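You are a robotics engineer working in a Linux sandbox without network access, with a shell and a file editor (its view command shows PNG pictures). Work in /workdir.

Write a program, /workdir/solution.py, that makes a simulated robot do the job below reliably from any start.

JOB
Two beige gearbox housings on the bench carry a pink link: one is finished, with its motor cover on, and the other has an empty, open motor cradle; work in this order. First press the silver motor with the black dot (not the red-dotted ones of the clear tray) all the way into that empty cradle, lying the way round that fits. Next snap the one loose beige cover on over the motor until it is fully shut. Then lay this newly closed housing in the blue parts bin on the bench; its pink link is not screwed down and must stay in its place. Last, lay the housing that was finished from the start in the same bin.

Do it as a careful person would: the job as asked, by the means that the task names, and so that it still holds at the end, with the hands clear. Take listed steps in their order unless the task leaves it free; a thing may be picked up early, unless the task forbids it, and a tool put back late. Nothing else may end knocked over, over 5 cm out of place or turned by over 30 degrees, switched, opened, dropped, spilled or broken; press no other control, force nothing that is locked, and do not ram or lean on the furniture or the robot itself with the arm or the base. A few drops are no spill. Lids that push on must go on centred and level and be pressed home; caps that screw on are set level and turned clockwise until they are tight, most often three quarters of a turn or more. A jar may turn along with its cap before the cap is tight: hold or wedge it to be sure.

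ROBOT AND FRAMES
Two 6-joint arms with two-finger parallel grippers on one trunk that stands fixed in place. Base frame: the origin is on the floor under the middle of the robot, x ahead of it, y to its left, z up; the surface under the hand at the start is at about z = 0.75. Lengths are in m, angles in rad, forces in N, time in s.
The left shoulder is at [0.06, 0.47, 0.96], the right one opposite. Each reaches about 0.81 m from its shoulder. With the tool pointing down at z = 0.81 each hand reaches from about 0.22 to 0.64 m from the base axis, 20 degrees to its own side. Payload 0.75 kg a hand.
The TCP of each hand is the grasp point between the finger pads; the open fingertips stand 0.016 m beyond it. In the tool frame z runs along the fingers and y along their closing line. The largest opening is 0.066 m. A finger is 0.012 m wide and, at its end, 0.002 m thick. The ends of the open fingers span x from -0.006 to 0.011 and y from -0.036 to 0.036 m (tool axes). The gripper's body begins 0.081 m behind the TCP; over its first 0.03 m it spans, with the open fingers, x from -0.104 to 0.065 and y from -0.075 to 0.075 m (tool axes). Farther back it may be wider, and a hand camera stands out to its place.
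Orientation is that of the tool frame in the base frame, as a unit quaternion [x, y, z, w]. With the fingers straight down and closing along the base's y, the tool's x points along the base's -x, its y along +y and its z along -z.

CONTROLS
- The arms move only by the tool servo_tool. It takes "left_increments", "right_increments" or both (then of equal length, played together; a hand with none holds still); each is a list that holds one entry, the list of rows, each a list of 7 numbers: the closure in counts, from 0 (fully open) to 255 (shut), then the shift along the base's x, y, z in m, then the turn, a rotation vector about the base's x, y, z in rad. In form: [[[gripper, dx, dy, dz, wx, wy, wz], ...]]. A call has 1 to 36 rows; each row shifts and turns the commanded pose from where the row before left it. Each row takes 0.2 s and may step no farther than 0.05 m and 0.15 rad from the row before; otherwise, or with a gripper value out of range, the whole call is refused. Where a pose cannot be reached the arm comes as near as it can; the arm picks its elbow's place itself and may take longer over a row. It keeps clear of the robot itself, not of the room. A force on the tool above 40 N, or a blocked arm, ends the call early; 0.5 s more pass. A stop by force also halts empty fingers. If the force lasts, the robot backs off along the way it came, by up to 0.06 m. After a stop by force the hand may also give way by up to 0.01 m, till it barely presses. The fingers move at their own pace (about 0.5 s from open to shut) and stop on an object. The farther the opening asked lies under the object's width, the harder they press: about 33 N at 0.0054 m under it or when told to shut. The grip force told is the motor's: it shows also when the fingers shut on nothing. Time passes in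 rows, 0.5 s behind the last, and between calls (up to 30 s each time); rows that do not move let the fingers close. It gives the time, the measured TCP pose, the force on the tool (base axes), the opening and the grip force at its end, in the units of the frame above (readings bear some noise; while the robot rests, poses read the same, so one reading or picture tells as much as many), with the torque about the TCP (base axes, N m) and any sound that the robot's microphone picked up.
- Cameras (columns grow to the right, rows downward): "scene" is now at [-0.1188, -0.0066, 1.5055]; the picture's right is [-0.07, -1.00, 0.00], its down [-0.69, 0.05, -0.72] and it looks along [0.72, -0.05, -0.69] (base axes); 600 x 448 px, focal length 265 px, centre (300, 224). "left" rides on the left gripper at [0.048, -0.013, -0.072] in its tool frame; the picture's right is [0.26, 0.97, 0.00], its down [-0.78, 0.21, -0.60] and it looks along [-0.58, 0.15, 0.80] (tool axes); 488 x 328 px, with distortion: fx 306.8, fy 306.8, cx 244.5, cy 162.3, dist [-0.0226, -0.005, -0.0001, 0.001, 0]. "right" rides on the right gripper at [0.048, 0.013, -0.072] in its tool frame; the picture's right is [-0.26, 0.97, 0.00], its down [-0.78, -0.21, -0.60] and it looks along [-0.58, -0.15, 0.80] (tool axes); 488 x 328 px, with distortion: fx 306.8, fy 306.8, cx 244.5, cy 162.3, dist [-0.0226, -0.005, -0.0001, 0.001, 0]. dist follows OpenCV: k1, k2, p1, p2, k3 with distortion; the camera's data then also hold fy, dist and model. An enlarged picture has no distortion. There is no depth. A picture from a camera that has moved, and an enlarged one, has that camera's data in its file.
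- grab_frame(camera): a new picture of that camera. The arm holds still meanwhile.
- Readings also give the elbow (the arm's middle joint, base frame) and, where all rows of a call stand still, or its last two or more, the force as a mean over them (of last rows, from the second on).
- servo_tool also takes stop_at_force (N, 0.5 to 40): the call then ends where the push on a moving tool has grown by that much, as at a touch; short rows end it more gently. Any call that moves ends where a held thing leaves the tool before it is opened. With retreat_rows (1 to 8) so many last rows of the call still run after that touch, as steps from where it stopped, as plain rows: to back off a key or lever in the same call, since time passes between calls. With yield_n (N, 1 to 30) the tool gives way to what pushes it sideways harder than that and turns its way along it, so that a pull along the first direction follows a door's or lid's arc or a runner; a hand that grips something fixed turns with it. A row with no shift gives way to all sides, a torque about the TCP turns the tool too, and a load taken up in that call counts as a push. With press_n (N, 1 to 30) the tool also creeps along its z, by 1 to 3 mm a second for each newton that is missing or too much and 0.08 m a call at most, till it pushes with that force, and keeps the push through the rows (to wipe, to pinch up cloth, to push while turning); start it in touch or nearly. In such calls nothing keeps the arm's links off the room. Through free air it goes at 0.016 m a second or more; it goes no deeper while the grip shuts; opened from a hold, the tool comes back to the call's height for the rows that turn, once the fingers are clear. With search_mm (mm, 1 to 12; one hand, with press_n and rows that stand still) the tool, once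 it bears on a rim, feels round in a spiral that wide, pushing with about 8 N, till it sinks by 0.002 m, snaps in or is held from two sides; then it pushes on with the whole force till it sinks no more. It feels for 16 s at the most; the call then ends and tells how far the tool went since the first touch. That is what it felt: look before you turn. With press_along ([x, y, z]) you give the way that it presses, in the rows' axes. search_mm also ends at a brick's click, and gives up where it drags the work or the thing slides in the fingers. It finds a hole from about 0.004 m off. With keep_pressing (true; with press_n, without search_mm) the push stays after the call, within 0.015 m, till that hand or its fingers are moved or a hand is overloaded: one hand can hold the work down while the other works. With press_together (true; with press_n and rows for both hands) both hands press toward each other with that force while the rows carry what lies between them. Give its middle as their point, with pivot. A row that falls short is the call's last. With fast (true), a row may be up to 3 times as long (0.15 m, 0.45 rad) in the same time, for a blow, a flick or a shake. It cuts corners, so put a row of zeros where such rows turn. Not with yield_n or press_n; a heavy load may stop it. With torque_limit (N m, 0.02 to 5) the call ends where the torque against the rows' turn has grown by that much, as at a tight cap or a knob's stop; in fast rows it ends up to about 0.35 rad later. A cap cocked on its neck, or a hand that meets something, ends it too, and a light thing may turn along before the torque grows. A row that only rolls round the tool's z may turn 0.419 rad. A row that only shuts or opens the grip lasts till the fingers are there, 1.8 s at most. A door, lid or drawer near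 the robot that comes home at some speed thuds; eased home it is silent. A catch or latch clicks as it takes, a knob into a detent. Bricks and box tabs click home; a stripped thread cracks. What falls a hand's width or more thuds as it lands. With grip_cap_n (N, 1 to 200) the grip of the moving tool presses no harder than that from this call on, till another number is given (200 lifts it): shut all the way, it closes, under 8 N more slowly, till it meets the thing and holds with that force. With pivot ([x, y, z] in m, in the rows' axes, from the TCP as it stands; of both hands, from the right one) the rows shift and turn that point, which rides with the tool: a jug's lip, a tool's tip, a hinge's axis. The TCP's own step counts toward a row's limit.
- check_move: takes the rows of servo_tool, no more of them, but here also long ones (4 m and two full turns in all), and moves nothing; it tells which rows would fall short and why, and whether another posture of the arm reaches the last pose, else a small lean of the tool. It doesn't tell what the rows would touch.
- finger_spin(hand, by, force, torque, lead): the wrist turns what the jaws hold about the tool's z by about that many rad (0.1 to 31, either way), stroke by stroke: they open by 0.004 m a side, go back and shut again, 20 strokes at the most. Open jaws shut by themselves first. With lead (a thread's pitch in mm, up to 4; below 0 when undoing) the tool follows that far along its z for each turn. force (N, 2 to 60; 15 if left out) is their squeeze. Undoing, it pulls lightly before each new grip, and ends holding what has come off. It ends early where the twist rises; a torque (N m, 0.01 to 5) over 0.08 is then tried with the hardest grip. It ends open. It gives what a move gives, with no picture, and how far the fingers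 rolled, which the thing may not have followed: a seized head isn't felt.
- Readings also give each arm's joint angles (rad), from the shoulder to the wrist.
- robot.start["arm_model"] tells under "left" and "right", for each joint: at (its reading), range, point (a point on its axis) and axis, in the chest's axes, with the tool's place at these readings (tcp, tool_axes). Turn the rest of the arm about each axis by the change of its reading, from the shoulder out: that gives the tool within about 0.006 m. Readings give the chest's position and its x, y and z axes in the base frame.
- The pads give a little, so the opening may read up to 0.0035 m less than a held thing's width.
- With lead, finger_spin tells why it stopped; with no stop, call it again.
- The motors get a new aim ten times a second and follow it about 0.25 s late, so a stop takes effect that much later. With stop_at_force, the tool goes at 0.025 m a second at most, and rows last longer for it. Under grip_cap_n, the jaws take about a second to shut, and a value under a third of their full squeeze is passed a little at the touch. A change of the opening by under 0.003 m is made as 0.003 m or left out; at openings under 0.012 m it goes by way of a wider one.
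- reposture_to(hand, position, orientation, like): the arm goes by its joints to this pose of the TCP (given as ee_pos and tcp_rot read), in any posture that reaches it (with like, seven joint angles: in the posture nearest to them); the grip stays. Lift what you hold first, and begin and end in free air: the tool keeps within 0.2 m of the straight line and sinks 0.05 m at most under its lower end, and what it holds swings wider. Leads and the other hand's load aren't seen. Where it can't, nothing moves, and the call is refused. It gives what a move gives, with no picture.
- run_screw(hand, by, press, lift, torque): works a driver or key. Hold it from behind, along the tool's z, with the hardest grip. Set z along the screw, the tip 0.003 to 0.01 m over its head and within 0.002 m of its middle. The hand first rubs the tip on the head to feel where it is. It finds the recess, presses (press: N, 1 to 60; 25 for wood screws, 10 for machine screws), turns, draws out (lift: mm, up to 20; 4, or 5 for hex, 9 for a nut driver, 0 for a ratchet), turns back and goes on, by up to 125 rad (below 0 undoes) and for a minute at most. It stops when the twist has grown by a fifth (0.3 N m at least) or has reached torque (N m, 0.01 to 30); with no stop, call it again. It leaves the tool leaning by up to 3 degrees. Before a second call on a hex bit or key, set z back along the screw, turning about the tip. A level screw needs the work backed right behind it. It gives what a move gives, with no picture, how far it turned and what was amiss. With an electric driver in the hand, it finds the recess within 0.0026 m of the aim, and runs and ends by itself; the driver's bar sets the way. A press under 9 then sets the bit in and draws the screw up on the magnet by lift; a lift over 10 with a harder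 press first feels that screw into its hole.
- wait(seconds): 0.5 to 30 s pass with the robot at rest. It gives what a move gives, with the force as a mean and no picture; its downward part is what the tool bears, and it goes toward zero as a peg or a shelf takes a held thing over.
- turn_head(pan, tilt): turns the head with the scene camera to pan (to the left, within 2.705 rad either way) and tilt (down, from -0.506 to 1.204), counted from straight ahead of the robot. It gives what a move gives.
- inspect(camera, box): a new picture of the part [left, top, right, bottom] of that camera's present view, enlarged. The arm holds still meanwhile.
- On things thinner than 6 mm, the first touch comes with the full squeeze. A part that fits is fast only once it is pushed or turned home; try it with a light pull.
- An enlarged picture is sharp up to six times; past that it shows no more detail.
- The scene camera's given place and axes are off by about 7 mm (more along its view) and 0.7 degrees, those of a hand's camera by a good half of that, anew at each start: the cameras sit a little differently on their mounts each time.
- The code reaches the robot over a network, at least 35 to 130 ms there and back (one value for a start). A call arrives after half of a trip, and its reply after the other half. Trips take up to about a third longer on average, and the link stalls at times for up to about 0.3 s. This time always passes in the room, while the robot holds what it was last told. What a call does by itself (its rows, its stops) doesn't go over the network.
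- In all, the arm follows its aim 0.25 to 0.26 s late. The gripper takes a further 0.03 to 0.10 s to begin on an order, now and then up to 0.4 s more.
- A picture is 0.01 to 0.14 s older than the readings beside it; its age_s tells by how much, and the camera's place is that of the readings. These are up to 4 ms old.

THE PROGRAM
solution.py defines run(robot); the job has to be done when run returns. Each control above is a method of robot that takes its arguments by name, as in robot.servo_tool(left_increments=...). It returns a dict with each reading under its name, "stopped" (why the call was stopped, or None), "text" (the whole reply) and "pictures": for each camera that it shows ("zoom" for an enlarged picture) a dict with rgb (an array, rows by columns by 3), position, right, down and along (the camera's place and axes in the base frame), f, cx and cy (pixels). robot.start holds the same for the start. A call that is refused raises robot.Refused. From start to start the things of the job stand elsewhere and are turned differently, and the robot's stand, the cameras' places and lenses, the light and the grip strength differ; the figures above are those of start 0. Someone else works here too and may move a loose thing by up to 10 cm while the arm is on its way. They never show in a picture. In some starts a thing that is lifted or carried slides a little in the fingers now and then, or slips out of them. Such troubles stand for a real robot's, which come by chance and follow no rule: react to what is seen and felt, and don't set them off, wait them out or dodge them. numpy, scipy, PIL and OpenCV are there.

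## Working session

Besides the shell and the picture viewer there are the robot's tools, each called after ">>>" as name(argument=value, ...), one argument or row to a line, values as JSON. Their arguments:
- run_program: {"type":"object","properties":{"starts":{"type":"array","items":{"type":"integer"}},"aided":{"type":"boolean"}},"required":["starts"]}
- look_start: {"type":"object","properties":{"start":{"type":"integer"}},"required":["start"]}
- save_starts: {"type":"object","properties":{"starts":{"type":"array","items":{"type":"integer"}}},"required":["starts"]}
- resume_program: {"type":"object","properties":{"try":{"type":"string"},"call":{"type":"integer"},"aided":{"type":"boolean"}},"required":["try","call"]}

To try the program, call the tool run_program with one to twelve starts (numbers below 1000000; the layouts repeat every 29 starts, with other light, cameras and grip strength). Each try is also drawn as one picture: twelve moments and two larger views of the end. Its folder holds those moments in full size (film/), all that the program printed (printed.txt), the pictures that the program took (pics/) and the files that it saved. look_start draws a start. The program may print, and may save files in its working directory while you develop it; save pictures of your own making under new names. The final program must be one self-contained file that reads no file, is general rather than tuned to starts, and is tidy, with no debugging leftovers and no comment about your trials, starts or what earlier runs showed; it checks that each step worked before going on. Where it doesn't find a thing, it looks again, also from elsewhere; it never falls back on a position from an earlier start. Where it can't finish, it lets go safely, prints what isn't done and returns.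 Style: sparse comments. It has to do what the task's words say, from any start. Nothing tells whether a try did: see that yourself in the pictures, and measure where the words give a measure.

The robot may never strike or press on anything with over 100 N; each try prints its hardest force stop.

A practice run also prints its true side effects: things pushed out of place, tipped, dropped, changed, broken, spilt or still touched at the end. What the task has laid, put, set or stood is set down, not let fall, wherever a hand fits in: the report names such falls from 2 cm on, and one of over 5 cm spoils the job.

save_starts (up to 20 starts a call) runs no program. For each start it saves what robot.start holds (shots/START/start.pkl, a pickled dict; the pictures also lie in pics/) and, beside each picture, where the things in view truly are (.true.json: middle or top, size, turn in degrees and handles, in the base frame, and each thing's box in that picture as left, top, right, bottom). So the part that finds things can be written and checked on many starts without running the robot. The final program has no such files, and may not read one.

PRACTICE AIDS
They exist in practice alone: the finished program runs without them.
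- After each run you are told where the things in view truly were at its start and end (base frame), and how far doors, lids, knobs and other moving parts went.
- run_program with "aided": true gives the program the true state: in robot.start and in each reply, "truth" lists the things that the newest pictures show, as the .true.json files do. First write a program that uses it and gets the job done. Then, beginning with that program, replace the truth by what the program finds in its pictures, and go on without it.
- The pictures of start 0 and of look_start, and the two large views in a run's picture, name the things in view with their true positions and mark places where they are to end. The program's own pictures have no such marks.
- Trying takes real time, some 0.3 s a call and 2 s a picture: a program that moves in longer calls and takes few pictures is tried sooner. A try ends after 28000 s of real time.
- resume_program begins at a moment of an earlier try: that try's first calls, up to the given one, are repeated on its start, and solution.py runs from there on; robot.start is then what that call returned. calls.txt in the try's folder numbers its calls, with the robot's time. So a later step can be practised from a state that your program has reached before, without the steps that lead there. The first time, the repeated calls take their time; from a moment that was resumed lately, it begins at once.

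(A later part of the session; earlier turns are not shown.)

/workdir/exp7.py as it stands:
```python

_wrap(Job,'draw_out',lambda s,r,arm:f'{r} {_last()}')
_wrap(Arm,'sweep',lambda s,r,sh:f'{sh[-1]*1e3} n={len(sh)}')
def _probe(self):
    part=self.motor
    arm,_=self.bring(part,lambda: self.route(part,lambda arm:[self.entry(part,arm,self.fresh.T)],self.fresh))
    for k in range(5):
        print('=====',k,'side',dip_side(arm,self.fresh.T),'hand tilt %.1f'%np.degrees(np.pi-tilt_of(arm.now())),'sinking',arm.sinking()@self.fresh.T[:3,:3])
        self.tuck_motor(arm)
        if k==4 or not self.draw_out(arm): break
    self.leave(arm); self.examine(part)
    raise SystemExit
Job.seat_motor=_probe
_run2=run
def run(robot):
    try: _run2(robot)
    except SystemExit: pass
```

```bash
cd /workdir; wc -l src/*.py dbg.py exp7.py; cat mk.sh; cat src/a_geom.py src/b_kin.py
```

```text
   98 src/a_geom.py
   53 src/b_kin.py
  239 src/c_fit.py
  116 src/d_models.py
  287 src/e_arm.py
   81 src/f_things.py
  105 src/g_plan.py
  180 src/h_survey.py
  224 src/i_job.py
  370 src/j_steps.py
   68 dbg.py
   17 exp7.py
 1838 total
#!/bin/bash
cd /workdir; cat src/*.py "$@" > solution.py; python3 -m py_compile solution.py && wc -l solution.py
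import copy
import functools
import itertools

import cv2
import numpy as np
from scipy.optimize import least_squares
from scipy.spatial.transform import Rotation

MM = 0.001
BENCH = 0.75
UP = np.array([0.0, 0.0, 1.0])


class Trouble(Exception):
    pass


# ---------------------------------------------------------------- poses

def rot(v):
    return cv2.Rodrigues(np.asarray(v, float))[0]


def rotvec(R):
    return Rotation.from_matrix(R[:3, :3]).as_rotvec()


def rx(a):
    c, s = np.cos(a), np.sin(a)
    return np.array([[1, 0, 0], [0, c, -s], [0, s, c]])


def ry(a):
    c, s = np.cos(a), np.sin(a)
    return np.array([[c, 0, s], [0, 1, 0], [-s, 0, c]])


def rz(a):
    c, s = np.cos(a), np.sin(a)
    return np.array([[c, -s, 0], [s, c, 0], [0, 0, 1]])


def pose(p=(0, 0, 0), R=None):
    T = np.eye(4)
    T[:3, 3] = p
    if R is not None:
        T[:3, :3] = R
    return T


def inv(T):
    return pose(-T[:3, :3].T @ T[:3, 3], T[:3, :3].T)


def apply(T, X):
    return np.asarray(X, float) @ T[:3, :3].T + T[:3, 3]


def shifted(T, d):
    return pose(T[:3, 3] + d, T[:3, :3])


def raised(T, h):
    return shifted(T, UP * h)


def lying(x, y, yaw):
    return pose((x, y, BENCH), rz(yaw))


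def yaw_of(T):
    return np.arctan2(T[1, 0] - T[0, 1], T[0, 0] + T[1, 1])


def tilt_of(T):
    return np.arccos(np.clip(T[2, 2], -1, 1))


def levelled(T):
    return lying(T[0, 3], T[1, 3], yaw_of(T))


def norm(v):
    return float(np.linalg.norm(v))


def wrap(a):
    return (a + np.pi) % (2 * np.pi) - np.pi


def frame(x, y, z):
    u, _, v = np.linalg.svd(np.column_stack([x, y, z]))
    return u @ v


def box_corners(x, y, z):
    return np.array(list(itertools.product(x, y, z)), float) * MM


# ---------------------------------------------------------------- arm kinematics, for the point between the fingertips

SIDE = {"right": 1, "left": -1}
TIP = pose((2.5 * MM, 0, 16 * MM))
UPPER_ARM, FOREARM, WRIST, ELBOW_BEND = 0.30594, 0.3, 0.2, 0.1974
LOWEST = np.array([-3.05, -1.81, 0.035, -3.05, -1.83, -3.05])
HIGHEST = np.array([3.05, 1.2217, 3.1, 3.05, 2.199, 3.05])
DOWN = np.diag([-1.0, 1.0, -1.0])


def shoulder(side):
    return np.array([0.06, -0.47 * side, 0.96])


def forward(q, side):
    a, b = q[1] + ELBOW_BEND, q[1] + q[2]
    swing = rz(side * q[0])
    wrist = shoulder(side) + swing @ [UPPER_ARM * np.sin(a) + FOREARM * np.sin(b), 0,
                                      UPPER_ARM * np.cos(a) + FOREARM * np.cos(b)]
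    R = swing @ ry(b) @ rz(side * q[3]) @ ry(q[4]) @ rz(side * q[5])
    return pose(wrist + WRIST * R[:, 2], R) @ TIP


def inverse(T, side):
    """Joint angles for a pose; the arm is stretched towards one that is too far."""
    R = T[:3, :3]
    d = T[:3, 3] - R @ (TIP[:3, 3] + UP * WRIST) - shoulder(side)
    swing = np.arctan2(d[1], d[0])
    bend = np.arccos(np.clip((d @ d - UPPER_ARM ** 2 - FOREARM ** 2) / (2 * UPPER_ARM * FOREARM), -1, 1))
    a = np.arctan2(np.hypot(d[0], d[1]), d[2]) - np.arctan2(FOREARM * np.sin(bend), UPPER_ARM + FOREARM * np.cos(bend))
    M = (rz(swing) @ ry(a + bend)).T @ R
    return np.array([side * swing, a - ELBOW_BEND, bend + ELBOW_BEND, side * np.arctan2(M[1, 2], M[0, 2]),
                     np.arccos(np.clip(M[2, 2], -1, 1)), side * np.arctan2(M[2, 1], -M[2, 0])])


def jacobian(q, side):
    T = forward(q, side)
    return np.column_stack([forward(q + d, side)[:3, 3] - T[:3, 3] for d in np.eye(6) * 1e-5]) / 1e-5


def leeway(q):
    """How far, in rad, a posture stays from the joints' limits and from a stretched elbow or wrist."""
    return min((q - LOWEST).min(), (HIGHEST - q).min(), q[2] - ELBOW_BEND - 0.2, q[4] - 0.25)


def blend(A, B, t):
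    return pose(A[:3, 3] + t * (B - A)[:3, 3], rot(t * rotvec(B[:3, :3] @ A[:3, :3].T)) @ A[:3, :3])


def apart(A, B):
    return norm((B - A)[:3, 3]), norm(rotvec(B[:3, :3] @ A[:3, :3].T))
```

```bash
cd /workdir; cat src/e_arm.py
```

```text
# ---------------------------------------------------------------- arms

OPEN = 66 * MM
TRAVEL = BENCH + 0.11
JOINT_FRICTION = np.array([0.0028, 0.022, 0.009, 0.0015, 0.003, 0.005])
STIFFNESS = np.array([200, 200, 220, 50, 50, 50])
PRELOAD = np.array([0.001, 0.013, 0.003, 0, 0, 0])
SHOULDER, WRIST_JOINTS = np.eye(6)[1], np.arange(6) > 2
CREEP = np.array([0.001, 0.0025, 0.0015, 0.004, 0.004, 0.005])
ERROR_SPREAD = np.array([0.02, 0.012, 0.015, 0.05, 0.05, 0.05, 0.015, 0.015, 0.002])


def fewest_joints(A, wanted):
    """Solves A x = wanted nearly enough, with as few of the three unknowns as will do."""
    for count in range(4):
        options = [np.linalg.lstsq(A * np.isin(range(3), used), wanted, rcond=1e-3)[0].round(6)
                   for used in itertools.combinations(range(3), count)]
        x = min(options, key=lambda x: norm(A @ x - wanted))
        if np.abs(A @ x - wanted).max() < 0.7:
            break
    return x


class Arm:
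    """Poses are those of the point between the fingertips, corrected for the joints' offsets as far as learnt."""

    def __init__(self, rig, name):
        self.rig, self.name, self.side = rig, name, SIDE[name]
        self.error, self.sightings = np.zeros(9), []
        self.closure, self.load, self.hold, self.grip = 0, None, None, None
        self.aim = pose(self.now()[:3, 3], DOWN)
        self.lead = np.column_stack([np.zeros(6), JOINT_FRICTION])
        self.doubt = np.array([np.diag([0.01, 0.15 * b]) ** 2 for b in JOINT_FRICTION])
        self.lens = self.mount = self.white = None

    def sense(self, what):
        return self.rig.reading[f"{self.name}_{what}"]

    def reported(self):
        return pose(self.sense("ee_pos"), Rotation.from_quat(self.sense("tcp_rot")).as_matrix()) @ TIP

    def joints(self):
        q = np.delete(self.sense("joint angles"), 2)
        J = jacobian(q, self.side)
        return q + J.T @ np.linalg.solve(J @ J.T + 0.3 * np.eye(3), (self.reported() - forward(q, self.side))[:3, 3])

    def at(self, q, error):
        return shifted(forward(q + error[:6], self.side), error[6:])

    def now(self):
        return self.at(self.joints(), self.error)

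    def solve(self, T):
        return inverse(shifted(T, -self.error[6:]), self.side) - self.error[:6]

    def play(self, aims, **options):
        rows = []
        for T in aims:
            A, B = self.aim @ inv(TIP), T @ inv(TIP)
            step = np.r_[(B - A)[:3, 3], rotvec(B[:3, :3] @ A[:3, :3].T)]
            n = int(max(norm(step[:3]) / 0.049, norm(step[3:]) / 0.148)) + 1
            rows += [[self.closure, *map(float, step / n)]] * n
            self.aim = T
        for i in range(0, len(rows), 36):
            reply = self.rig.call("servo_tool", **{self.name + "_increments": [rows[i:i + 36]]}, **options)
            if reply["stopped"]:
                self.aim = self.reported()
                raise Trouble(f"the {self.name} arm stopped: {reply['stopped']}")

    def follow(self, poses, free=True):
        """Each joint's command leads it by its sag and friction, both learnt from the moves through free air."""
        start = q = self.joints()
        way, aims = np.zeros(6), []
        for T in poses:
            goal = np.clip(self.solve(T), LOWEST + [0, 0, ELBOW_BEND + 0.12, 0, 0, 0], HIGHEST)
            way = np.where(np.abs(goal - q) > 4e-4, np.sign(goal - q), way)
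            q = goal
            aims.append(q + self.lead[:, 0] + way * self.lead[:, 1])
        self.play([forward(a, self.side) for a in aims + aims[-1:] + [q + self.lead[:, 0]]])
        reached = self.joints()
        self.doubt[:, 0, 0] += (0.015 * norm((reached - start)[1:])) ** 2 + 0.0003 ** 2
        for j in np.flatnonzero(WRIST_JOINTS | (way != 0) & (np.abs(reached - start) > 0.01)) if free else ():
            h = np.array([1, way[j]])
            gain = self.doubt[j] @ h / (h @ self.doubt[j] @ h + 0.0018 ** 2)
            self.lead[j] += gain * np.clip(aims[-1][j] - reached[j] - h @ self.lead[j], -0.02, 0.02)
            self.doubt[j] -= np.outer(gain, h @ self.doubt[j])

    def line(self, A, B, pace):
        """Poses from A to B: the tip goes straight, the hand turns as its joints do, eased in and out."""
        qa, qb = self.solve(A), self.solve(B)
        swing = np.abs(qb - qa).max()
        n = max(1, int(np.ceil(1.3 * max(apart(A, B)[0] / pace, swing / (4 * pace)) - 0.2)))
        t = np.arange(1, n) / n
        return [pose(A[:3, 3] + s * (B - A)[:3, 3],
                     (blend(A, B, s) if swing < 0.6 else self.at(qa + s * (qb - qa), self.error))[:3, :3])
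                for s in t - 0.3 * np.sin(2 * np.pi * t) / (2 * np.pi)] + [B]

    def move(self, *goals, pace=0.03, within=None, free=True):
        stops = [self.now(), *goals]
        self.follow([T for A, B in zip(stops, stops[1:]) for T in self.line(A, B, pace)], free)
        if within is not None:
            self.settle(goals[-1], within)

    def urge(self, change, rows=1):
        command = inverse(self.aim, self.side)
        self.play([forward(command + change * min(k / rows, 1), self.side) for k in range(1, rows + 2)])

    def sinking(self):
        """The tip's way for each unit of depth when the shoulder alone lowers it."""
        way = jacobian(self.joints(), self.side)[:, 1]
        return way / -way[2]

    def sink(self, depth):
        """Lowers the tip by the shoulder alone, which keeps its way straight; gives up at a light push."""
        level, lever = self.now()[2, 3] - depth, -jacobian(self.joints(), self.side)[2, 1]
        self.urge(SHOULDER * (PRELOAD + max(0, depth - 2 * MM) / lever), 3)
        for _ in range(14):
            if self.now()[2, 3] < level + 0.5 * MM:
                break
            self.urge(SHOULDER * 0.8 * MM / lever)
        self.urge(-SHOULDER * PRELOAD)

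    def swung(self, T, shift):
        """The pose that the wrist alone makes of T to shift the tip sideways."""
        lever = T[:3, :3] @ (TIP[:3, 3] + UP * WRIST)
        axis = np.cross(UP, shift) / lever[2]
        return pose(T[:3, 3] + (rot(axis) - np.eye(3)) @ lever, rot(axis) @ T[:3, :3])

    def swing(self, shift):
        start, way = self.now()[:3, 3], shift / norm(shift)
        for _ in range(5):
            left = norm(shift) - (self.now()[:3, 3] - start) @ way
            if left < 0.4 * MM:
                break
            self.play([self.swung(self.aim, way * left * t) for t in (0.5, 1, 1)])

    def sweep(self, shifts):
        """One unbroken move through the given shifts of the tip: sideways by the wrist, downward by the shoulder."""
        here, sinking, lever = self.now(), self.sinking(), -jacobian(self.joints(), self.side)[2, 1]
        aims, depth = [], 0
        for shift in shifts:
            depth = max(depth, (self.swung(here, shift) - here)[2, 3] - shift[2])
            lowered = depth / lever + PRELOAD[1] * min(1, depth / (0.6 * MM))
            aims.append(forward(inverse(self.swung(self.aim, shift - depth * sinking), self.side) + lowered * SHOULDER, self.side))
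        self.play(aims + aims[-1:])
        self.urge(-PRELOAD * SHOULDER)

    def settle(self, goal, within):
        """Creeps to within the given distances along the goal's axes: a joint that is off is urged till it gives."""
        within = np.broadcast_to(within, 3)
        way, slack = np.zeros(6), 1
        for _ in range(28):
            q, miss = self.joints(), (goal - self.now())[:3, 3]
            step = self.solve(goal) - q
            if norm(miss) > 0.025 or np.abs(step).max() > 0.25:
                break
            step[3:] *= np.abs(step[3:]) > slack * (0.01 + 6 * within.min())
            if np.all(np.abs(miss @ goal[:3, :3]) < slack * within) and not step[3:].any():
                if not way.any():
                    break
                self.urge(-way * PRELOAD)
                way, slack = np.zeros(6), 1.6
                continue
            J = goal[:3, :3].T @ jacobian(q, self.side) / within[:, None]
            step[:3] = fewest_joints(J[:, :3], miss @ goal[:3, :3] / within - J[:, 3:] @ step[3:])
            change, way, slack = np.sign(step) - way, np.sign(step), 1
            if np.abs(inverse(self.aim, self.side) - q - step - self.lead[:, 0]).max() > 0.06:
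                break
            self.urge(np.where(change, change * PRELOAD + 0.8 * step, way * CREEP))
        if way.any():
            self.urge(-way * PRELOAD)
        if apart(self.now(), goal)[0] > within.max() + 3 * MM:
            raise Trouble(f"the {self.name} hand does not get to its place")

    def bear_on(self, goal, force):
        """Aims at goal, and beyond it by as much as the joints give under a downward force."""
        q = self.solve(goal)
        way = np.sign(q - self.solve(raised(goal, 0.01))) * [0, 1, 0.5, 0, 0, 0]
        give = -force * jacobian(q, self.side)[2] / STIFFNESS
        self.play([blend(self.aim, forward(q + self.lead[:, 0] + way * self.lead[:, 1] + give, self.side), t) for t in (0.5, 1, 1, 1)])

    def travel(self, goal, within=None):
        here = self.now()
        shift, turn = apart(here, goal)
        near = shift < 0.05 and turn < 0.3 and min(here[2, 3], goal[2, 3]) > BENCH + 0.028
        via = [raised(T, TRAVEL - T[2, 3]) for T in (here, goal) if T[2, 3] < TRAVEL - 0.01 and not near]
        self.move(*via, goal, pace=0.036, within=within)

    def park(self):
        home = pose((0.3, -0.47 * self.side, BENCH + 0.16), rz(0.8 * self.side) @ DOWN)
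        if apart(self.now(), home)[0] > 0.05:
            self.travel(home)

    def spread(self, width):
        self.closure = int(np.clip(round(255 * (1 - width / OPEN)), 0, 255))

    def grasp(self, thing, grip):
        closure, self.closure, self.grip = self.closure, 255, grip
        self.play([self.aim] * 4, grip_cap_n=thing.force)
        if not self.filled():
            self.let_go(OPEN * (1 - closure / 255))
            raise Trouble(f"the fingers missed the {thing.name}")
        self.load, self.hold = thing, inv(thing.T) @ self.now()

    def filled(self):
        return max(self.grip.width - 4.5 * MM, 1 * MM) < self.sense("width") < self.grip.width + 2 * MM

    def let_go(self, width):
        self.spread(width)
        self.load = self.hold = None
        self.play([self.aim] * 2)

    def eye(self, T):
        """What the hand's camera would cover with the hand at T."""
        return Camera(T @ self.mount, *self.lens)

    def look(self, points=None, margin=6 * MM):
        """An enlarged picture round the given points, with the fingers masked."""
        here = self.now()
        picture = self.rig.enlarged(self.name, self.eye(here), points, margin, 3)
        view = View(picture, here @ self.mount, self.white)
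        return view.without([apply(here, X) for X in finger_hulls(self.sense("width"))])

    def calibrate(self):
        """Finds the camera's true place from the fingertips in its picture."""
        view = View(self.rig.robot.grab_frame(camera=self.name)["pictures"][self.name])
        self.lens, self.mount, self.white = (view.f, view.c, view.size), inv(self.reported()) @ view.T, view.white
        for turn in (0.7, 0.7, -2.1, 0):
            here, view = self.now(), self.look()
            view.hidden[:] = 0
            model = fingertip_model(self.sense("width"))
            best = max((fit([view], model, here @ pose(np.array(d) * MM), (7, 5, 3, 2, 1, 0.6, 0.5),
                            (10, 10, 10, 0.006, 0.006, 0.006), here)
                        for d in itertools.product((-8, 0, 8), (-5, 5), (-8, 0, 8))), key=lambda f: f.score)
            if best.score > 0.8:
                self.mount = inv(best.T) @ view.T
                return
            self.move(pose(here[:3, 3], rz(-turn * self.side) @ here[:3, :3]))
        raise Trouble(f"the {self.name} camera does not show the fingertips clearly")

    def learn(self, T, level, before, trust=1.0):
        """Refits the offsets to a thing seen at T that lies flat at a known level, and returns its corrected pose.

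        before: the number of an earlier sighting of it in the same place, or its pose in the scene camera."""
        relative = inv(self.now()) @ T
        self.sightings.append((self.joints(), relative, level, before, trust))

        def misfit(error):
            places = [self.at(q, error) @ C for q, C, *_ in self.sightings]
            rows = [error / ERROR_SPREAD]
            for S, (_, _, z, other, weight) in zip(places, self.sightings):
                rows.append(weight * np.r_[(S[2, 3] - z) / MM, S[:2, 2] / 0.008])
                if other is not None:
                    other, spread = (places[other], 1) if isinstance(other, int) else (other, 5)
                    rows.append(weight / spread * np.r_[(S - other)[:2, 3] / MM, wrap(yaw_of(S) - yaw_of(other)) / 0.005])
            return np.concatenate(rows)

        self.error = least_squares(misfit, self.error, x_scale=ERROR_SPREAD, loss="soft_l1", f_scale=1.5, ftol=1e-4).x
        return self.now() @ relative


class Rig:
    def __init__(self, robot):
        self.robot, self.reading, self.snapped = robot, robot.start, False
        self.arms = [Arm(self, name) for name in SIDE]

    def call(self, control, **arguments):
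        try:
            self.reading = getattr(self.robot, control)(**arguments)
        except self.robot.Refused as refusal:
            raise Trouble(f"{control} was refused: {refusal}")
        self.snapped |= "snap" in str(self.reading.get("heard"))
        return self.reading

    def enlarged(self, name, camera, points, margin, most):
        size = camera.size
        box = np.r_[0, 0, size]
        if points is not None:
            uv = np.clip(camera.project(points), 0, size)
            low, high = uv.min(0), uv.max(0)
            part = ((high - low + 2 * margin * camera.scale(points.mean(0))) / size).max()
            half = size * np.clip(part, 1 / most, 1) / 2
            middle = np.clip((low + high) / 2, half, size - half)
            box = np.r_[middle - half, middle + half]
        return self.robot.inspect(camera=name, box=box.round().astype(int).tolist())["pictures"]["zoom"]
```

```bash
cd /workdir; cat src/f_things.py src/g_plan.py src/h_survey.py
```

```text
# ---------------------------------------------------------------- things, and the ways to hold them

TILTS = np.radians([0, 7, -7, 14, -14, 20, -20, 25, -25])


class Box:
    def __init__(self, T, bounds):
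        corners = box_corners(*bounds)
        self.T, self.corners = T, apply(T, corners)
        self.inward = inv(T @ pose(corners.mean(0)))
        self.half = np.ptp(corners, axis=0) / 2

    def gap(self, points):
        return (np.abs(apply(self.inward, points)) - self.half).max(1).min()


class Grip:
    """The hand's pose in a thing's frame; width, opening and release are the fingers' gaps, in mm."""

    def __init__(self, point, closing, tilt, gaps, cost=0.0, lean=0.0):
        self.G = pose(np.array(point) * MM, rz(closing - np.pi / 2) @ rx(lean) @ ry(tilt) @ DOWN)
        self.width, self.opening, self.release = np.array(gaps) * MM
        self.lean = lean
        self.cost = cost + (tilt / (0.2 if tilt > 0 else 0.14)) ** 2 + 6 * bool(lean)


def grips(point, closing, gaps, cost=0.0, leans=(0.0,), tilts=TILTS):
    return [Grip(point, closing + flip, tilt, gaps, cost, lean) for flip in (0, np.pi) for tilt in tilts for lean in leans]


class Thing:
    def __init__(self, name, model, bounds, holds, force=25):
        self.name, self.model, self.bounds, self.grips, self.force = name, model, bounds, holds, force
        self.T = self.charted = self.witness = None
        self.seen, self.spurned = {}, []
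        self.skin = np.vstack([box_corners(np.linspace(*bounds[0], 6), np.linspace(*bounds[1], 9), bounds[2])])

    def put(self, T, charted=False):
        self.T, self.charted, self.witness, self.seen = T, T if charted else None, None, {}

    def boxes(self, T=None):
        return [Box(self.T if T is None else T, self.bounds)]


class Bin(Thing):
    def __init__(self):
        x, y = BIN_HALF
        walls = [((s * (x - 1.5), 0), 0) for s in (-1, 1)] + [((0, s * (y - 1.5)), np.pi / 2) for s in (-1, 1)]
        super().__init__("blue bin", BIN, ((-x, x), (-y, y), (0, BIN_RIM)),
                         [g for p, closing in walls for g in grips((*p, BIN_RIM - 16), closing, (BIN_WALL, 30, 24))], 8)
        self.contents = {}

    def boxes(self, T=None):
        (x, y), z, T = BIN_HALF, (0, BIN_RIM), self.T if T is None else T
        walls = [Box(T, bounds) for s in (-1, 1) for bounds in
                 (((s * x, s * (x - BIN_WALL)), (-y, y), z), ((-x, x), (s * y, s * (y - BIN_WALL)), z))]
        return walls + [Box(T @ place, thing.bounds) for thing, place in self.contents.items()]


class Part(Thing):
    """A thing that snaps into its seat on the housing when fingertips, span mm apart, push on its top."""

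    def __init__(self, name, model, bounds, holds, seat, span):
        super().__init__(name, model, bounds, holds)
        self.seat, self.pushes = seat, grips((0, 0, bounds[2][1]), 0, (span, span, span))


def new_motor():
    return Part("motor", MOTOR, ((-10, 10), (-20, 16), (0, 15)),
                grips((0, 0, 6.4), 0, (20, 32, 21.5), leans=(0, 0.2, -0.2)), MOTOR_SEAT, 6)


def new_cover():
    return Part("cover", COVER, ((-27.5, 27.5), (-19.5, 17.6), (0, 12.5)), grips((0, -7, 6.5), 0, (52, 64, 59)), COVER_SEAT, 26)


def new_housing(name, model):
    return Thing(name, model, ((-26, 31.5), (-60, 60), (0, 22.3)),
                 grips((0, -11, 4.5), 0, (52, 64, 57)) + grips((10, -39, 12), np.pi / 2, (42, 50, 48), 6, tilts=TILTS[:5]))


# ---------------------------------------------------------------- choosing arm, grip and way

PLATFORM = Box(np.eye(4), ((-300, 168), (-800, 800), (500, 890)))
LIFTS = (32 * MM, 60 * MM, 95 * MM)


@functools.lru_cache(None)
def hand_points(width):
    half = width / MM / 2
    points = [(e * min(5 + 0.3 * back, 29), s * (half + t * min(2.3 + 0.34 * back, 25.5)), -back)
              for back in range(0, 93, 4) for s in (-1, 1) for e, t in ((-1, 0), (1, 0), (-1, 1), (0, 1), (1, 1))]
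    return np.vstack([np.array(points) * MM,
                      box_corners(np.linspace(-40, 20, 6), np.linspace(-75, 75, 13), [-92]),
                      box_corners((-40, 20), (-75, 0, 75), [-120]),
                      box_corners((37, 48, 62), (-25, -8, 8, 25), (-85, -105)),
                      box_corners(np.linspace(-115, -40, 7), (-30, 0, 30), [-110])])


def room(arm, T, width, boxes, load=None):
    """The arm's leeway at T, and the hand's distance from the given boxes and the robot's body."""
    q = arm.solve(T)
    if leeway(q) < 0:
        return -1, 0
    points = hand_points(width)
    gap = PLATFORM.gap(apply(forward(q, arm.side), points)) + 2 * MM
    points = apply(T, points if load is None else np.vstack([points, load]))
    return leeway(q), min([gap] + [box.gap(points) for box in boxes])


def effort(arm, T, width, boxes, above=0.04):
    play, gap = room(arm, T, width, boxes)
    if play < 0.1 or gap < 3 * MM or leeway(arm.solve(raised(T, above))) < 0.03:
        return np.inf
    return (max(0, 0.45 - play) / 0.14) ** 2 + (max(0, 12 * MM - gap) / (4 * MM)) ** 2


def ways(A, B):
    """Level ways from one hand pose to another, turning either way round: on the go, first or last."""
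    turn = yaw_of(B[:3, :3] @ A[:3, :3].T)
    far = norm((B - A)[:3, 3])
    for turn in (turn, turn - np.copysign(2 * np.pi, turn)):
        unturned = pose(B[:3, 3], rz(-turn) @ B[:3, :3])
        go, spin = far / 0.025, abs(turn) / 0.12
        for legs in ([(1, 1, max(go, spin))], [(0, 1, spin), (1, 1, go)], [(1, 0, go), (1, 1, spin)]):
            marks = [np.zeros(2)]
            for *end, rows in legs:
                marks += list(np.linspace(marks[-1], end, int(rows) + 2)[1:])
            yield [pose(blend(A, B, s)[:3, 3], rz(turn * r) @ blend(A, unturned, r)[:3, :3]) for s, r in marks]


def carry_path(arm, thing, hold, width, A, B, boxes):
    """Poses that take a held thing from A to above B, as low as what lies on the way allows."""
    load = apply(inv(hold), thing.skin)
    bare = inv(hold)
    for way in ways(A, B):
        joints = np.array([arm.solve(T) for T in way])
        if np.abs(np.diff(joints, axis=0)).max() > 1:
            continue
        lifts, path = [h for h in LIFTS if BENCH + h > (A @ bare)[2, 3] - 0.02 or h == LIFTS[-1]], []
        for T in way:
            while lifts:
                S = raised(T, BENCH + lifts[0] - (T @ bare)[2, 3])
                play, gap = room(arm, S, width, boxes, load)
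                if play > 0.02 and gap > (3 if T is way[0] or not lifts[1:] else 8) * MM:
                    break
                lifts.pop(0)
            if not lifts:
                break
            last = path[-1] if path else A
            rise = S[2, 3] - last[2, 3]
            if rise > 0.01:
                path += [raised(last, h) for h in np.linspace(0, rise, int(rise / 0.02) + 2)[1:]]
            path.append(S)
        else:
            return path
    return None


class Plan:
    def __init__(self, cost, arm, grip, goal):
        self.cost, self.arm, self.grip, self.goal = cost, arm, grip, goal


def holds(arms, thing, T, boxes):
    """The cost of each arm and grip that can take the thing from T."""
    costs = {(arm, grip): grip.cost + 5 * thing.spurned.count((arm, grip)) + effort(arm, T @ grip.G, grip.opening, boxes)
             for arm in arms for grip in thing.grips}
    return {key: cost for key, cost in costs.items() if cost < np.inf}


def direct(thing, T, takes, goals, boxes, on_the_way, above=0.04):
    """The cheapest plan that brings the thing from T to one of an arm's goals in one grip.

    A thing that is to end aslant is best held so that the hand then stands upright."""
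    plans = [Plan(cost + effort(arm, goal @ grip.G, grip.release, boxes, above)
                  + 0.3 * norm(arm.solve(goal @ grip.G) - arm.solve(T @ grip.G))
                  + 12 * (tilt_of(goal) > 0.05) * (np.pi - tilt_of(goal @ grip.G)), arm, grip, goal)
             for (arm, grip), cost in takes.items() for goal in goals(arm)]
    for plan in sorted((p for p in plans if p.cost < np.inf), key=lambda p: p.cost)[:6]:
        G = plan.grip.G
        if carry_path(plan.arm, thing, G, plan.grip.width, T @ G, plan.goal @ G, on_the_way):
            return plan
    return None


# ---------------------------------------------------------------- finding things on the bench

CELL = 2 * MM
CELLS = np.dstack(np.meshgrid(np.arange(0.14, 0.8, CELL), np.arange(-0.5, 0.56, CELL), [BENCH + 0.008], indexing="ij"))
ALL_ROUND = np.radians(np.arange(0, 360, 8))
SLAB = box_corners((50, 153), (-700, 700), (870, 880))
LINK = np.array([(x, y, 17.5) for x, y in ((10.8, 15.5), (12.5, 14.5), (12.5, 16.5), (14.5, 15.5), (17, 10.3), (20.5, 8.7),
                                           (24.5, 9.7), (27.5, 13), (28.3, 17), (22, 22.3), (18, 20.5), (29.2, 23))]) * MM


def disc(radius):
    return cv2.getStructuringElement(cv2.MORPH_ELLIPSE, (2 * radius + 1,) * 2)


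def tints(rgb):
    """Masks of the beige, pink and blue pixels."""
    hue, strength, value = cv2.split(cv2.cvtColor(np.ascontiguousarray(rgb, np.float32), cv2.COLOR_RGB2HSV))
    lit = value > 0.12
    return (lit & (hue > 22) & (hue < 48) & (strength > 0.24), lit & ((hue > 330) | (hue < 10)) & (strength > 0.3),
            lit & (hue > 205) & (hue < 245) & (strength > 0.42))


def search(view, model, T, span, turns, firm, keep=3):
    coarse = model is BIN
    reaches = (8, 5, 3, 2, 1.5) if coarse else (4, 2.5, 1.5, 0.9, 0.6, 0.5)
    starts = [T] + seek(view, model, T, span, turns, keep, 3 if coarse else 1)
    return max((fit([view], model, S, reaches, firm) for S in starts), key=lambda f: f.score)


class Chart:
    """The bench from above, as one view shows it."""

    def __init__(self, view):
        uv = view.project(CELLS)
        rgb = sample(view.rgb, uv)
        self.seen = view.shows(uv)
        self.beige, self.pink, self.blue = (m & self.seen for m in tints(rgb))
        self.grey = np.clip(100 * rgb.mean(2), 0, 255).astype(np.uint8)
        ground = np.maximum(cv2.medianBlur(self.grey, 31), 55).astype(np.float32)
        odd = (np.abs(self.grey / ground - 1) > 0.25) | (np.ptp(rgb, axis=2) > 0.2 * rgb.max(2))
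        odd = cv2.morphologyEx((odd & self.seen).astype(np.uint8), cv2.MORPH_CLOSE, disc(2))
        self.odd = cv2.morphologyEx(odd, cv2.MORPH_OPEN, disc(2)) > 0

    def blobs(self, mask, least, most):
        """Middles and cells of the patches with an area between least and most, in square mm."""
        n, labels, stats, _ = cv2.connectedComponentsWithStats(mask.astype(np.uint8))
        return [(CELLS[labels == k].mean(0), labels == k) for k in range(1, n) if least < 4 * stats[k, 4] < most]

    def places(self, model):
        """Where a thing of this kind may lie, likeliest first."""
        beige = cv2.morphologyEx((self.beige | self.pink).astype(np.uint8), cv2.MORPH_CLOSE, disc(1)) > 0
        if model is MOTOR:
            taken = cv2.dilate((beige | self.blue | ~self.seen).astype(np.uint8), disc(2)) > 0
            grey = cv2.medianBlur(np.where(taken, 0, self.grey), 3)
            spots = np.min([cv2.morphologyEx(grey, cv2.MORPH_BLACKHAT, shape)
                            for shape in (disc(11), np.ones((1, 27)), np.ones((27, 1)))], axis=0) * ~taken
            spots = cv2.GaussianBlur(np.maximum(spots.astype(np.float32) - 12, 0), (0, 0), 3.5)
            peaks = (spots == cv2.dilate(spots, disc(9))) & (spots > 2) & (CELLS[..., 0] < 0.62)
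            return list(CELLS[peaks][np.argsort(-(spots * (0.7 - CELLS[..., 0]))[peaks])])
        if model is BIN:
            places = [p - (0.03, 0, 0) for p, _ in self.blobs(self.blue, 12000, 90000)]
        elif model is COVER:
            places = [p for p, cells in self.blobs(beige, 600, 4200) if self.beige[cells].mean() > 0.6]
        else:
            around = cv2.blur(self.beige.astype(np.float32), (25, 25))
            edge = cv2.dilate((~self.seen).astype(np.uint8), disc(3)) > 0
            places = [p for p, cells in self.blobs(cv2.dilate(self.pink.astype(np.uint8), disc(2)), 150, 1200)
                      if around[cells].mean() > 0.2]
            places += [p for p, cells in self.blobs(beige, 1500, 12000)
                       if edge[cells].any() and p[0] < 0.3 and self.pink[cells].sum() < 10]
        return sorted(places, key=lambda p: norm(p - (0.3, 0, BENCH)))

    def patch(self, corners, margin):
        mask = np.zeros(self.odd.shape, np.uint8)
        outline = cv2.convexHull(((corners[:, :2] - CELLS[0, 0, :2]) / CELL)[:, ::-1].round().astype(np.int32))
        cv2.fillConvexPoly(mask, outline, 1)
        cv2.polylines(mask, [outline], True, 1, max(1, int(2 * margin / CELL)))
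        return mask > 0

    def bare(self, corners, margin, besides):
        """Whether the bench is seen to be empty there, but for the given boxes."""
        taken = (self.odd | ~self.seen) & self.patch(corners, margin)
        for box in besides if taken.any() else ():
            taken &= ~self.patch(box.corners, 0.02)
        return taken.sum() < 10


def reddish(view, X):
    """The share of the points that look red or pink; None where too few of them are in view."""
    colours = view.colour(X)
    return tints(colours[None])[1].mean() if len(colours) > len(X) / 3 else None


def marked_right(view, thing, T):
    """The motor's dot is not red, and a housing has its pink link."""
    if thing.model is MOTOR:
        return (reddish(view, apply(T, arc(0, 4.08, 15, 1.5) * MM)) or 0) < 0.5
    share = reddish(view, apply(T, LINK)) if thing.model in (HOUSING_OPEN, HOUSING_SHUT, HOUSING_BASE) else None
    return share is None or share > 0.3


class Scout:
    def __init__(self, rig):
        self.rig = rig
        self.chart = self.camera = self.white = self.pan = None

    def aim(self, pan, tilt):
        self.rig.call("turn_head", pan=pan, tilt=tilt)
        view = View(self.rig.robot.grab_frame(camera="scene")["pictures"]["scene"])
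        self.camera, self.pan = Camera(view.T, view.f, view.c, view.size), pan

    def look(self, points, margin):
        view = View(self.rig.enlarged("scene", self.camera, points, margin, 6), white=self.white)
        self.white = view.white
        return view.without([SLAB])

    def overview(self):
        view = self.look(box_corners((190, 740), (-400, 480), [750]), 0)
        self.chart = Chart(view)
        return view

    def glance(self, thing):
        """The pose of a thing near its known place, which an arm may partly hide."""
        found = search(self.look(apply(thing.T, thing.model.hull), 0.04), thing.model, levelled(thing.T), 0.03, [0],
                       (20, 20, 0.3, 0.01, 0.01, 0.1))
        if found.score < 0.25:
            raise Trouble(f"the {thing.name} is not where it was")
        return found.T

    def identify(self, thing, view, eye, others, radius):
        """Looks closely at the places where the thing may lie, within radius of where it was last known."""
        hulls = [apply(other.T, other.model.hull) for other in others]
        places = Chart(view.without(hulls, 2 * MM)).places(thing.model)[:6]
        if thing.T is not None:
            places = sorted((p for p in places if norm(p - thing.T[:3, 3]) < radius), key=lambda p: norm(p - thing.T[:3, 3]))
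        big = thing.model is BIN
        for place in places:
            close = eye.look(place[None], 0.19 if big else 0.08).without(hulls)
            found = search(close, thing.model, lying(*place[:2], 0), 0.05 if big else 0.04, ALL_ROUND[:23 if big else None],
                           (20, 20, 0.3 if eye is self else 3, 0.02, 0.02, 0.5), 4)
            rival = {HOUSING_OPEN: HOUSING_SHUT, HOUSING_SHUT: HOUSING_OPEN}.get(thing.model)
            if rival and fit([close], rival, found.T, (0.9, 0.6), (1, 1, 0.3, 0.01, 0.01, 0.01)).score > found.score:
                continue
            if found.score > (0.45 if big else 0.62) and found.count > 120 and marked_right(close, thing, found.T):
                flipped = big and thing.T is not None and found.T[:2, 0] @ thing.T[:2, 0] < 0
                thing.put(levelled(found.T @ pose(R=rz(np.pi * flipped))), charted=eye is self)
                return True
        return False

    def outlooks(self):
        """Views of the bench, and who took them: the head as usual, the head turned, then the hands."""
        for arm in self.rig.arms:
            arm.park()
        if self.pan != 0.05:
            self.aim(0.05, 0.7)
        yield self.overview(), self
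        for pan in (0.5, -0.4):
            self.aim(pan, 0.62)
            yield self.look(box_corners((190, 800), (-500, 560), [750]), 0), self
        for x, turn in ((0.33, np.pi), (0.28, 0)):
            for arm in self.rig.arms:
                arm.spread(OPEN)
                for y in (0.27, 0.1):
                    arm.travel(pose((x, -y * arm.side, BENCH + 0.14), rz(turn) @ DOWN))
                    yield arm.look().without([SLAB]), arm
                arm.park()

    def survey(self, things):
        """Finds the things, first those that still lie where they were; returns those not found."""
        missing, found = list(things), []
        for view, eye in self.outlooks():
            for radius, thing in list(itertools.product((0.06, np.inf), missing)):
                if thing in missing and (thing.T is not None or radius > 1) and self.identify(thing, view, eye, found, radius):
                    missing.remove(thing)
                    found.append(thing)
            if not missing:
                break
        return missing
```

```bash
cd /workdir; cat src/i_job.py
```

```text
# ---------------------------------------------------------------- handling

SLIGHT_TURNS = np.radians(np.arange(-12, 13, 4))


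class Hands:
    def __init__(self, robot):
        self.rig = Rig(robot)
        self.scout = Scout(self.rig)
        self.arms = []
        self.motor, self.cover, self.bin = new_motor(), new_cover(), Bin()
        self.fresh = new_housing("housing with the loose link", HOUSING_OPEN)
        self.finished = new_housing("finished housing", HOUSING_SHUT)
        self.loose = [self.bin, self.fresh, self.finished, self.cover, self.motor]
        self.keep_free = []

    def boxes(self, *besides):
        return [box for thing in self.loose if thing not in besides for box in thing.boxes()]

    def load_hull(self, arm):
        return [apply(arm.now() @ inv(arm.hold), box_corners(*arm.load.bounds))] if arm.load else []

    def sight(self, arm, thing, span=5 * MM, view=None):
        """Measures a thing that lies flat, and lets the arm learn from it."""
        wide = span > 0.01
        view = view or arm.look(apply(thing.T, thing.model.hull), span)
        view = view.without(self.load_hull(arm))
        firm = (20, 20, 2, 0.02, 0.02, 0.5) if arm in self.arms else (20, 20, 20, 0.2, 0.2, 0.5)
        found = search(view, thing.model, thing.T, span, SLIGHT_TURNS if wide else [0], firm)
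        if found.score < 0.6 and wide and thing is not self.bin:
            found = search(view, thing.model, thing.T, span, ALL_ROUND, firm)
        if found.score < 0.55 or found.count < 30 or not marked_right(view, thing, found.T):
            raise Trouble(f"the {thing.name} is not where it was")
        before = thing.seen.get(arm, thing.charted)
        if apart(found.T, thing.T)[0] > 0.01 and arm in self.arms:
            thing.put(found.T)
            before = None
        level = BENCH + BIN_FLOOR * MM * (thing in self.bin.contents)
        T = arm.learn(found.T, level, before, 0.3 if thing in (self.motor, self.bin) else 1)
        thing.seen[arm], thing.witness = len(arm.sightings) - 1, arm
        middle = pose(thing.model.centre)
        thing.T = pose((T @ middle)[:3, 3], rz(yaw_of(T))) @ inv(middle)
        return T

    def true_up(self, arm):
        """Looks at a housing from several sides, to learn the arm's offsets."""
        def stands(thing):
            poses = [pose(thing.T[:3, 3] + UP * 0.01, rz(yaw) @ ry(tilt) @ DOWN) @ pose((0.028, 0, -0.06))
                     for yaw in np.radians(np.arange(0, 360, 30)) for tilt in (0, 0.4, -0.25)]
            return [T for T in poses if np.all(np.array(room(arm, T, OPEN, self.boxes())) > (0.2, 0.02))]

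        thing = max((self.fresh, self.finished), key=lambda t: len(stands(t)))
        poses = stands(thing)
        if len(poses) < 4:
            return
        marks = np.array([arm.solve(T) for T in poses]) * [1, 1, 1, 1, 1, 0.15]
        chosen = [int(np.argmin(np.linalg.norm(marks - marks.mean(0), axis=1)))]
        while len(chosen) < 4:
            chosen.append(int(np.linalg.norm(marks[:, None] - marks[chosen], axis=2).min(1).argmax()))
        arm.spread(OPEN)
        for k in sorted(chosen, key=lambda k: -marks[k, 5]):
            arm.travel(poses[k])
            self.sight(arm, thing, 0.035)
        self.arms.append(arm)

    def use(self, arm):
        for other in self.rig.arms:
            if other is not arm:
                other.park()
        return arm

    def vantage(self, arm, H, width):
        for back in ((20, 0, -45), (10, 0, -45), (0, 0, -45)):
            T = H @ pose(np.array(back) * MM)
            if T[2, 3] > H[2, 3] + 0.03 and np.all(np.array(room(arm, T, width, self.boxes())) > (0.05, 6 * MM)):
                return T
        return raised(H, 0.04)

    def spots(self, thing):
        """Free places on the bench, nearest first."""
        others = self.boxes(thing) + self.keep_free
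        spots = [lying(x, y, yaw) for x in (0.29, 0.33, 0.37) for y in np.arange(-0.2, 0.21, 0.05)
                 for yaw in np.radians(np.arange(0, 360, 30))]
        for S in sorted(spots, key=lambda S: apart(S, thing.T) @ np.array([1, 0.03])):
            skin = apply(S, thing.skin)
            if min(box.gap(skin) for box in others) > 0.025 and self.scout.chart.bare(skin, 0.02, thing.boxes()):
                yield S

    def detour(self, thing, takes, worth):
        """The best plan that brings a thing to a free spot; worth gives the cost of going on from there."""
        boxes, best, tried = self.boxes(thing), None, 0
        for S in self.spots(thing):
            plan = direct(thing, thing.T, takes, lambda arm: [S], boxes, boxes)
            if plan and (best is None or plan.cost < best.cost):
                plan.cost += worth(S) + 10 * apart(S, thing.T)[0]
                if plan.cost < (best.cost if best else np.inf):
                    best = plan
            tried += best is not None
            if tried > 60 or best and best.cost < 2:
                break
        return best

    def route(self, thing, goals, onto=None):
        """A plan for the next leg: straight to a goal, or by way of a free spot for a better grip."""
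        boxes, there = self.boxes(thing), self.boxes(thing, onto)
        above = 0.04 if onto else LIFTS[-1]
        takes = holds(self.arms, thing, thing.T, boxes)

        def onward(S, takes=None):
            takes = holds(self.arms, thing, S, boxes) if takes is None else takes
            return direct(thing, S, {k: c for k, c in takes.items() if not k[1].lean}, goals, there, boxes, above)

        plan = onward(thing.T, takes)
        if plan is None or plan.cost > 9:
            other = self.detour(thing, takes, lambda S: getattr(onward(S), "cost", np.inf))
            if other and (plan is None or other.cost + 5 < plan.cost):
                return other, False
        return plan, True

    def locate(self):
        missing = self.scout.survey(self.loose)
        if missing:
            raise Trouble(f"the {missing[0].name} is not to be seen")

    def take(self, thing, planner):
        """Picks the thing up as the planner says, planning anew whenever it is seen to lie otherwise."""
        for _ in range(4):
            plan, last = planner()
            if plan is None:
                raise Trouble(f"there is no way to move the {thing.name}")
            arm, grip, planned = self.use(plan.arm), plan.grip, thing.T
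            arm.spread(grip.opening)
            arm.travel(self.vantage(arm, thing.T @ grip.G, grip.opening))
            self.sight(arm, thing, 0.03)
            shift, turn = apart(planned, thing.T)
            if shift < 0.008 and turn < 0.1 and effort(arm, thing.T @ grip.G, grip.opening, self.boxes(thing)) < np.inf:
                break
        else:
            raise Trouble(f"the {thing.name} does not stay in reach")
        thing.spurned.append((arm, grip))
        over = (thing.bounds[2][1] + 4) * MM - grip.G[2, 3]
        arm.move(raised(thing.T @ grip.G, over), within=1.5 * MM)
        self.sight(arm, thing)
        arm.settle(raised(thing.T @ grip.G, over), 1.2 * MM)
        arm.move(thing.T @ grip.G, pace=0.012, within=0.8 * MM)
        arm.grasp(thing, grip)
        thing.spurned.pop()
        return plan, last

    def feel(self, arm, view=None):
        """Measures how the held thing sits in the fingers."""
        thing, here = arm.load, arm.now()
        T = here @ inv(arm.hold)
        view = view or arm.look(apply(T, thing.model.hull))
        firm = (5, 5, 3, 0.1, 0.05, 0.05)
        found = fit([view], thing.model, T, firm=firm)
        if found.score < 0.7:
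            across = T[:3, :3].T @ here[:3, 1]
            starts = [T @ pose(arm.hold[:3, 3] + d * np.cross(across, UP) - UP * h, rot(a * across)) @ pose(-arm.hold[:3, 3])
                      for d in (-0.004, 0, 0.004) for h in (0, 0.003) for a in (-0.3, -0.12, 0, 0.12, 0.3)]
            found = max([found, fit([view], thing.model.unsigned(), T, firm=firm)]
                        + [fit([view], thing.model, S, (4, 2.5, 1.5, 0.9, 0.6, 0.5), firm) for S in starts], key=lambda f: f.score)
        if found.score < 0.45:
            raise Trouble(f"the {thing.name} does not sit right in the fingers")
        arm.hold = inv(found.T) @ here

    def carry(self, arm, goal):
        thing = arm.load
        path = carry_path(arm, thing, arm.hold, arm.grip.width, arm.now(), goal @ arm.hold, self.boxes(thing))
        if path is None:
            raise Trouble(f"there is no clear way for the {thing.name}")
        arm.follow(path)
        arm.settle(path[-1], 3 * MM)

    def lay(self, arm, goal, stow=False):
        thing, up = arm.load, arm.now()[2, 3]
        H = goal @ arm.hold
        arm.move(shifted(H, UP * (up - H[2, 3])), within=1.5 * MM)
        arm.move(raised(H, 8 * MM), pace=0.018, within=1.2 * MM)
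        arm.move(raised(H, -1.5 * MM), pace=0.005, free=False)
        thing.put(goal)
        self.loose = [other for other in self.loose if other is not thing]
        if stow:
            self.bin.contents[thing] = inv(self.bin.T) @ goal
        else:
            self.loose.append(thing)
        arm.let_go(arm.grip.release)
        arm.move(shifted(H, UP * (up - H[2, 3])), pace=0.02)

    def set_down(self, arm):
        thing, boxes = arm.load, self.boxes(arm.load)
        for S in itertools.chain([levelled(thing.T)] * (thing in self.loose), self.spots(thing)):
            H = S @ arm.hold
            if effort(arm, H, arm.grip.release, boxes) < 8 and carry_path(arm, thing, arm.hold, arm.grip.width, arm.now(), H, boxes):
                self.carry(arm, S)
                return self.lay(arm, S)
        raise Trouble(f"there is no place to put the {thing.name} down")

    def improve(self, thing, worth):
        """Moves a thing to a free spot if going on from there costs clearly less."""
        def planner():
            return self.detour(thing, holds(self.arms, thing, thing.T, self.boxes(thing)), worth), False

        cost = worth(thing.T)
        plan = planner()[0] if cost > 3 else None
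        if plan and worth(plan.goal) + 2 < cost:
            self.leg(*self.take(thing, planner))

    def leg(self, plan, last):
        self.carry(plan.arm, plan.goal)
        if not last:
            self.feel(plan.arm)
            self.lay(plan.arm, plan.goal)

    def bring(self, thing, planner):
        """Leaves the thing hanging in a hand above its goal."""
        for _ in range(4):
            plan, last = self.take(thing, planner)
            self.leg(plan, last)
            if last:
                return plan.arm, plan.goal
        raise Trouble(f"the {thing.name} does not get to its place")
```

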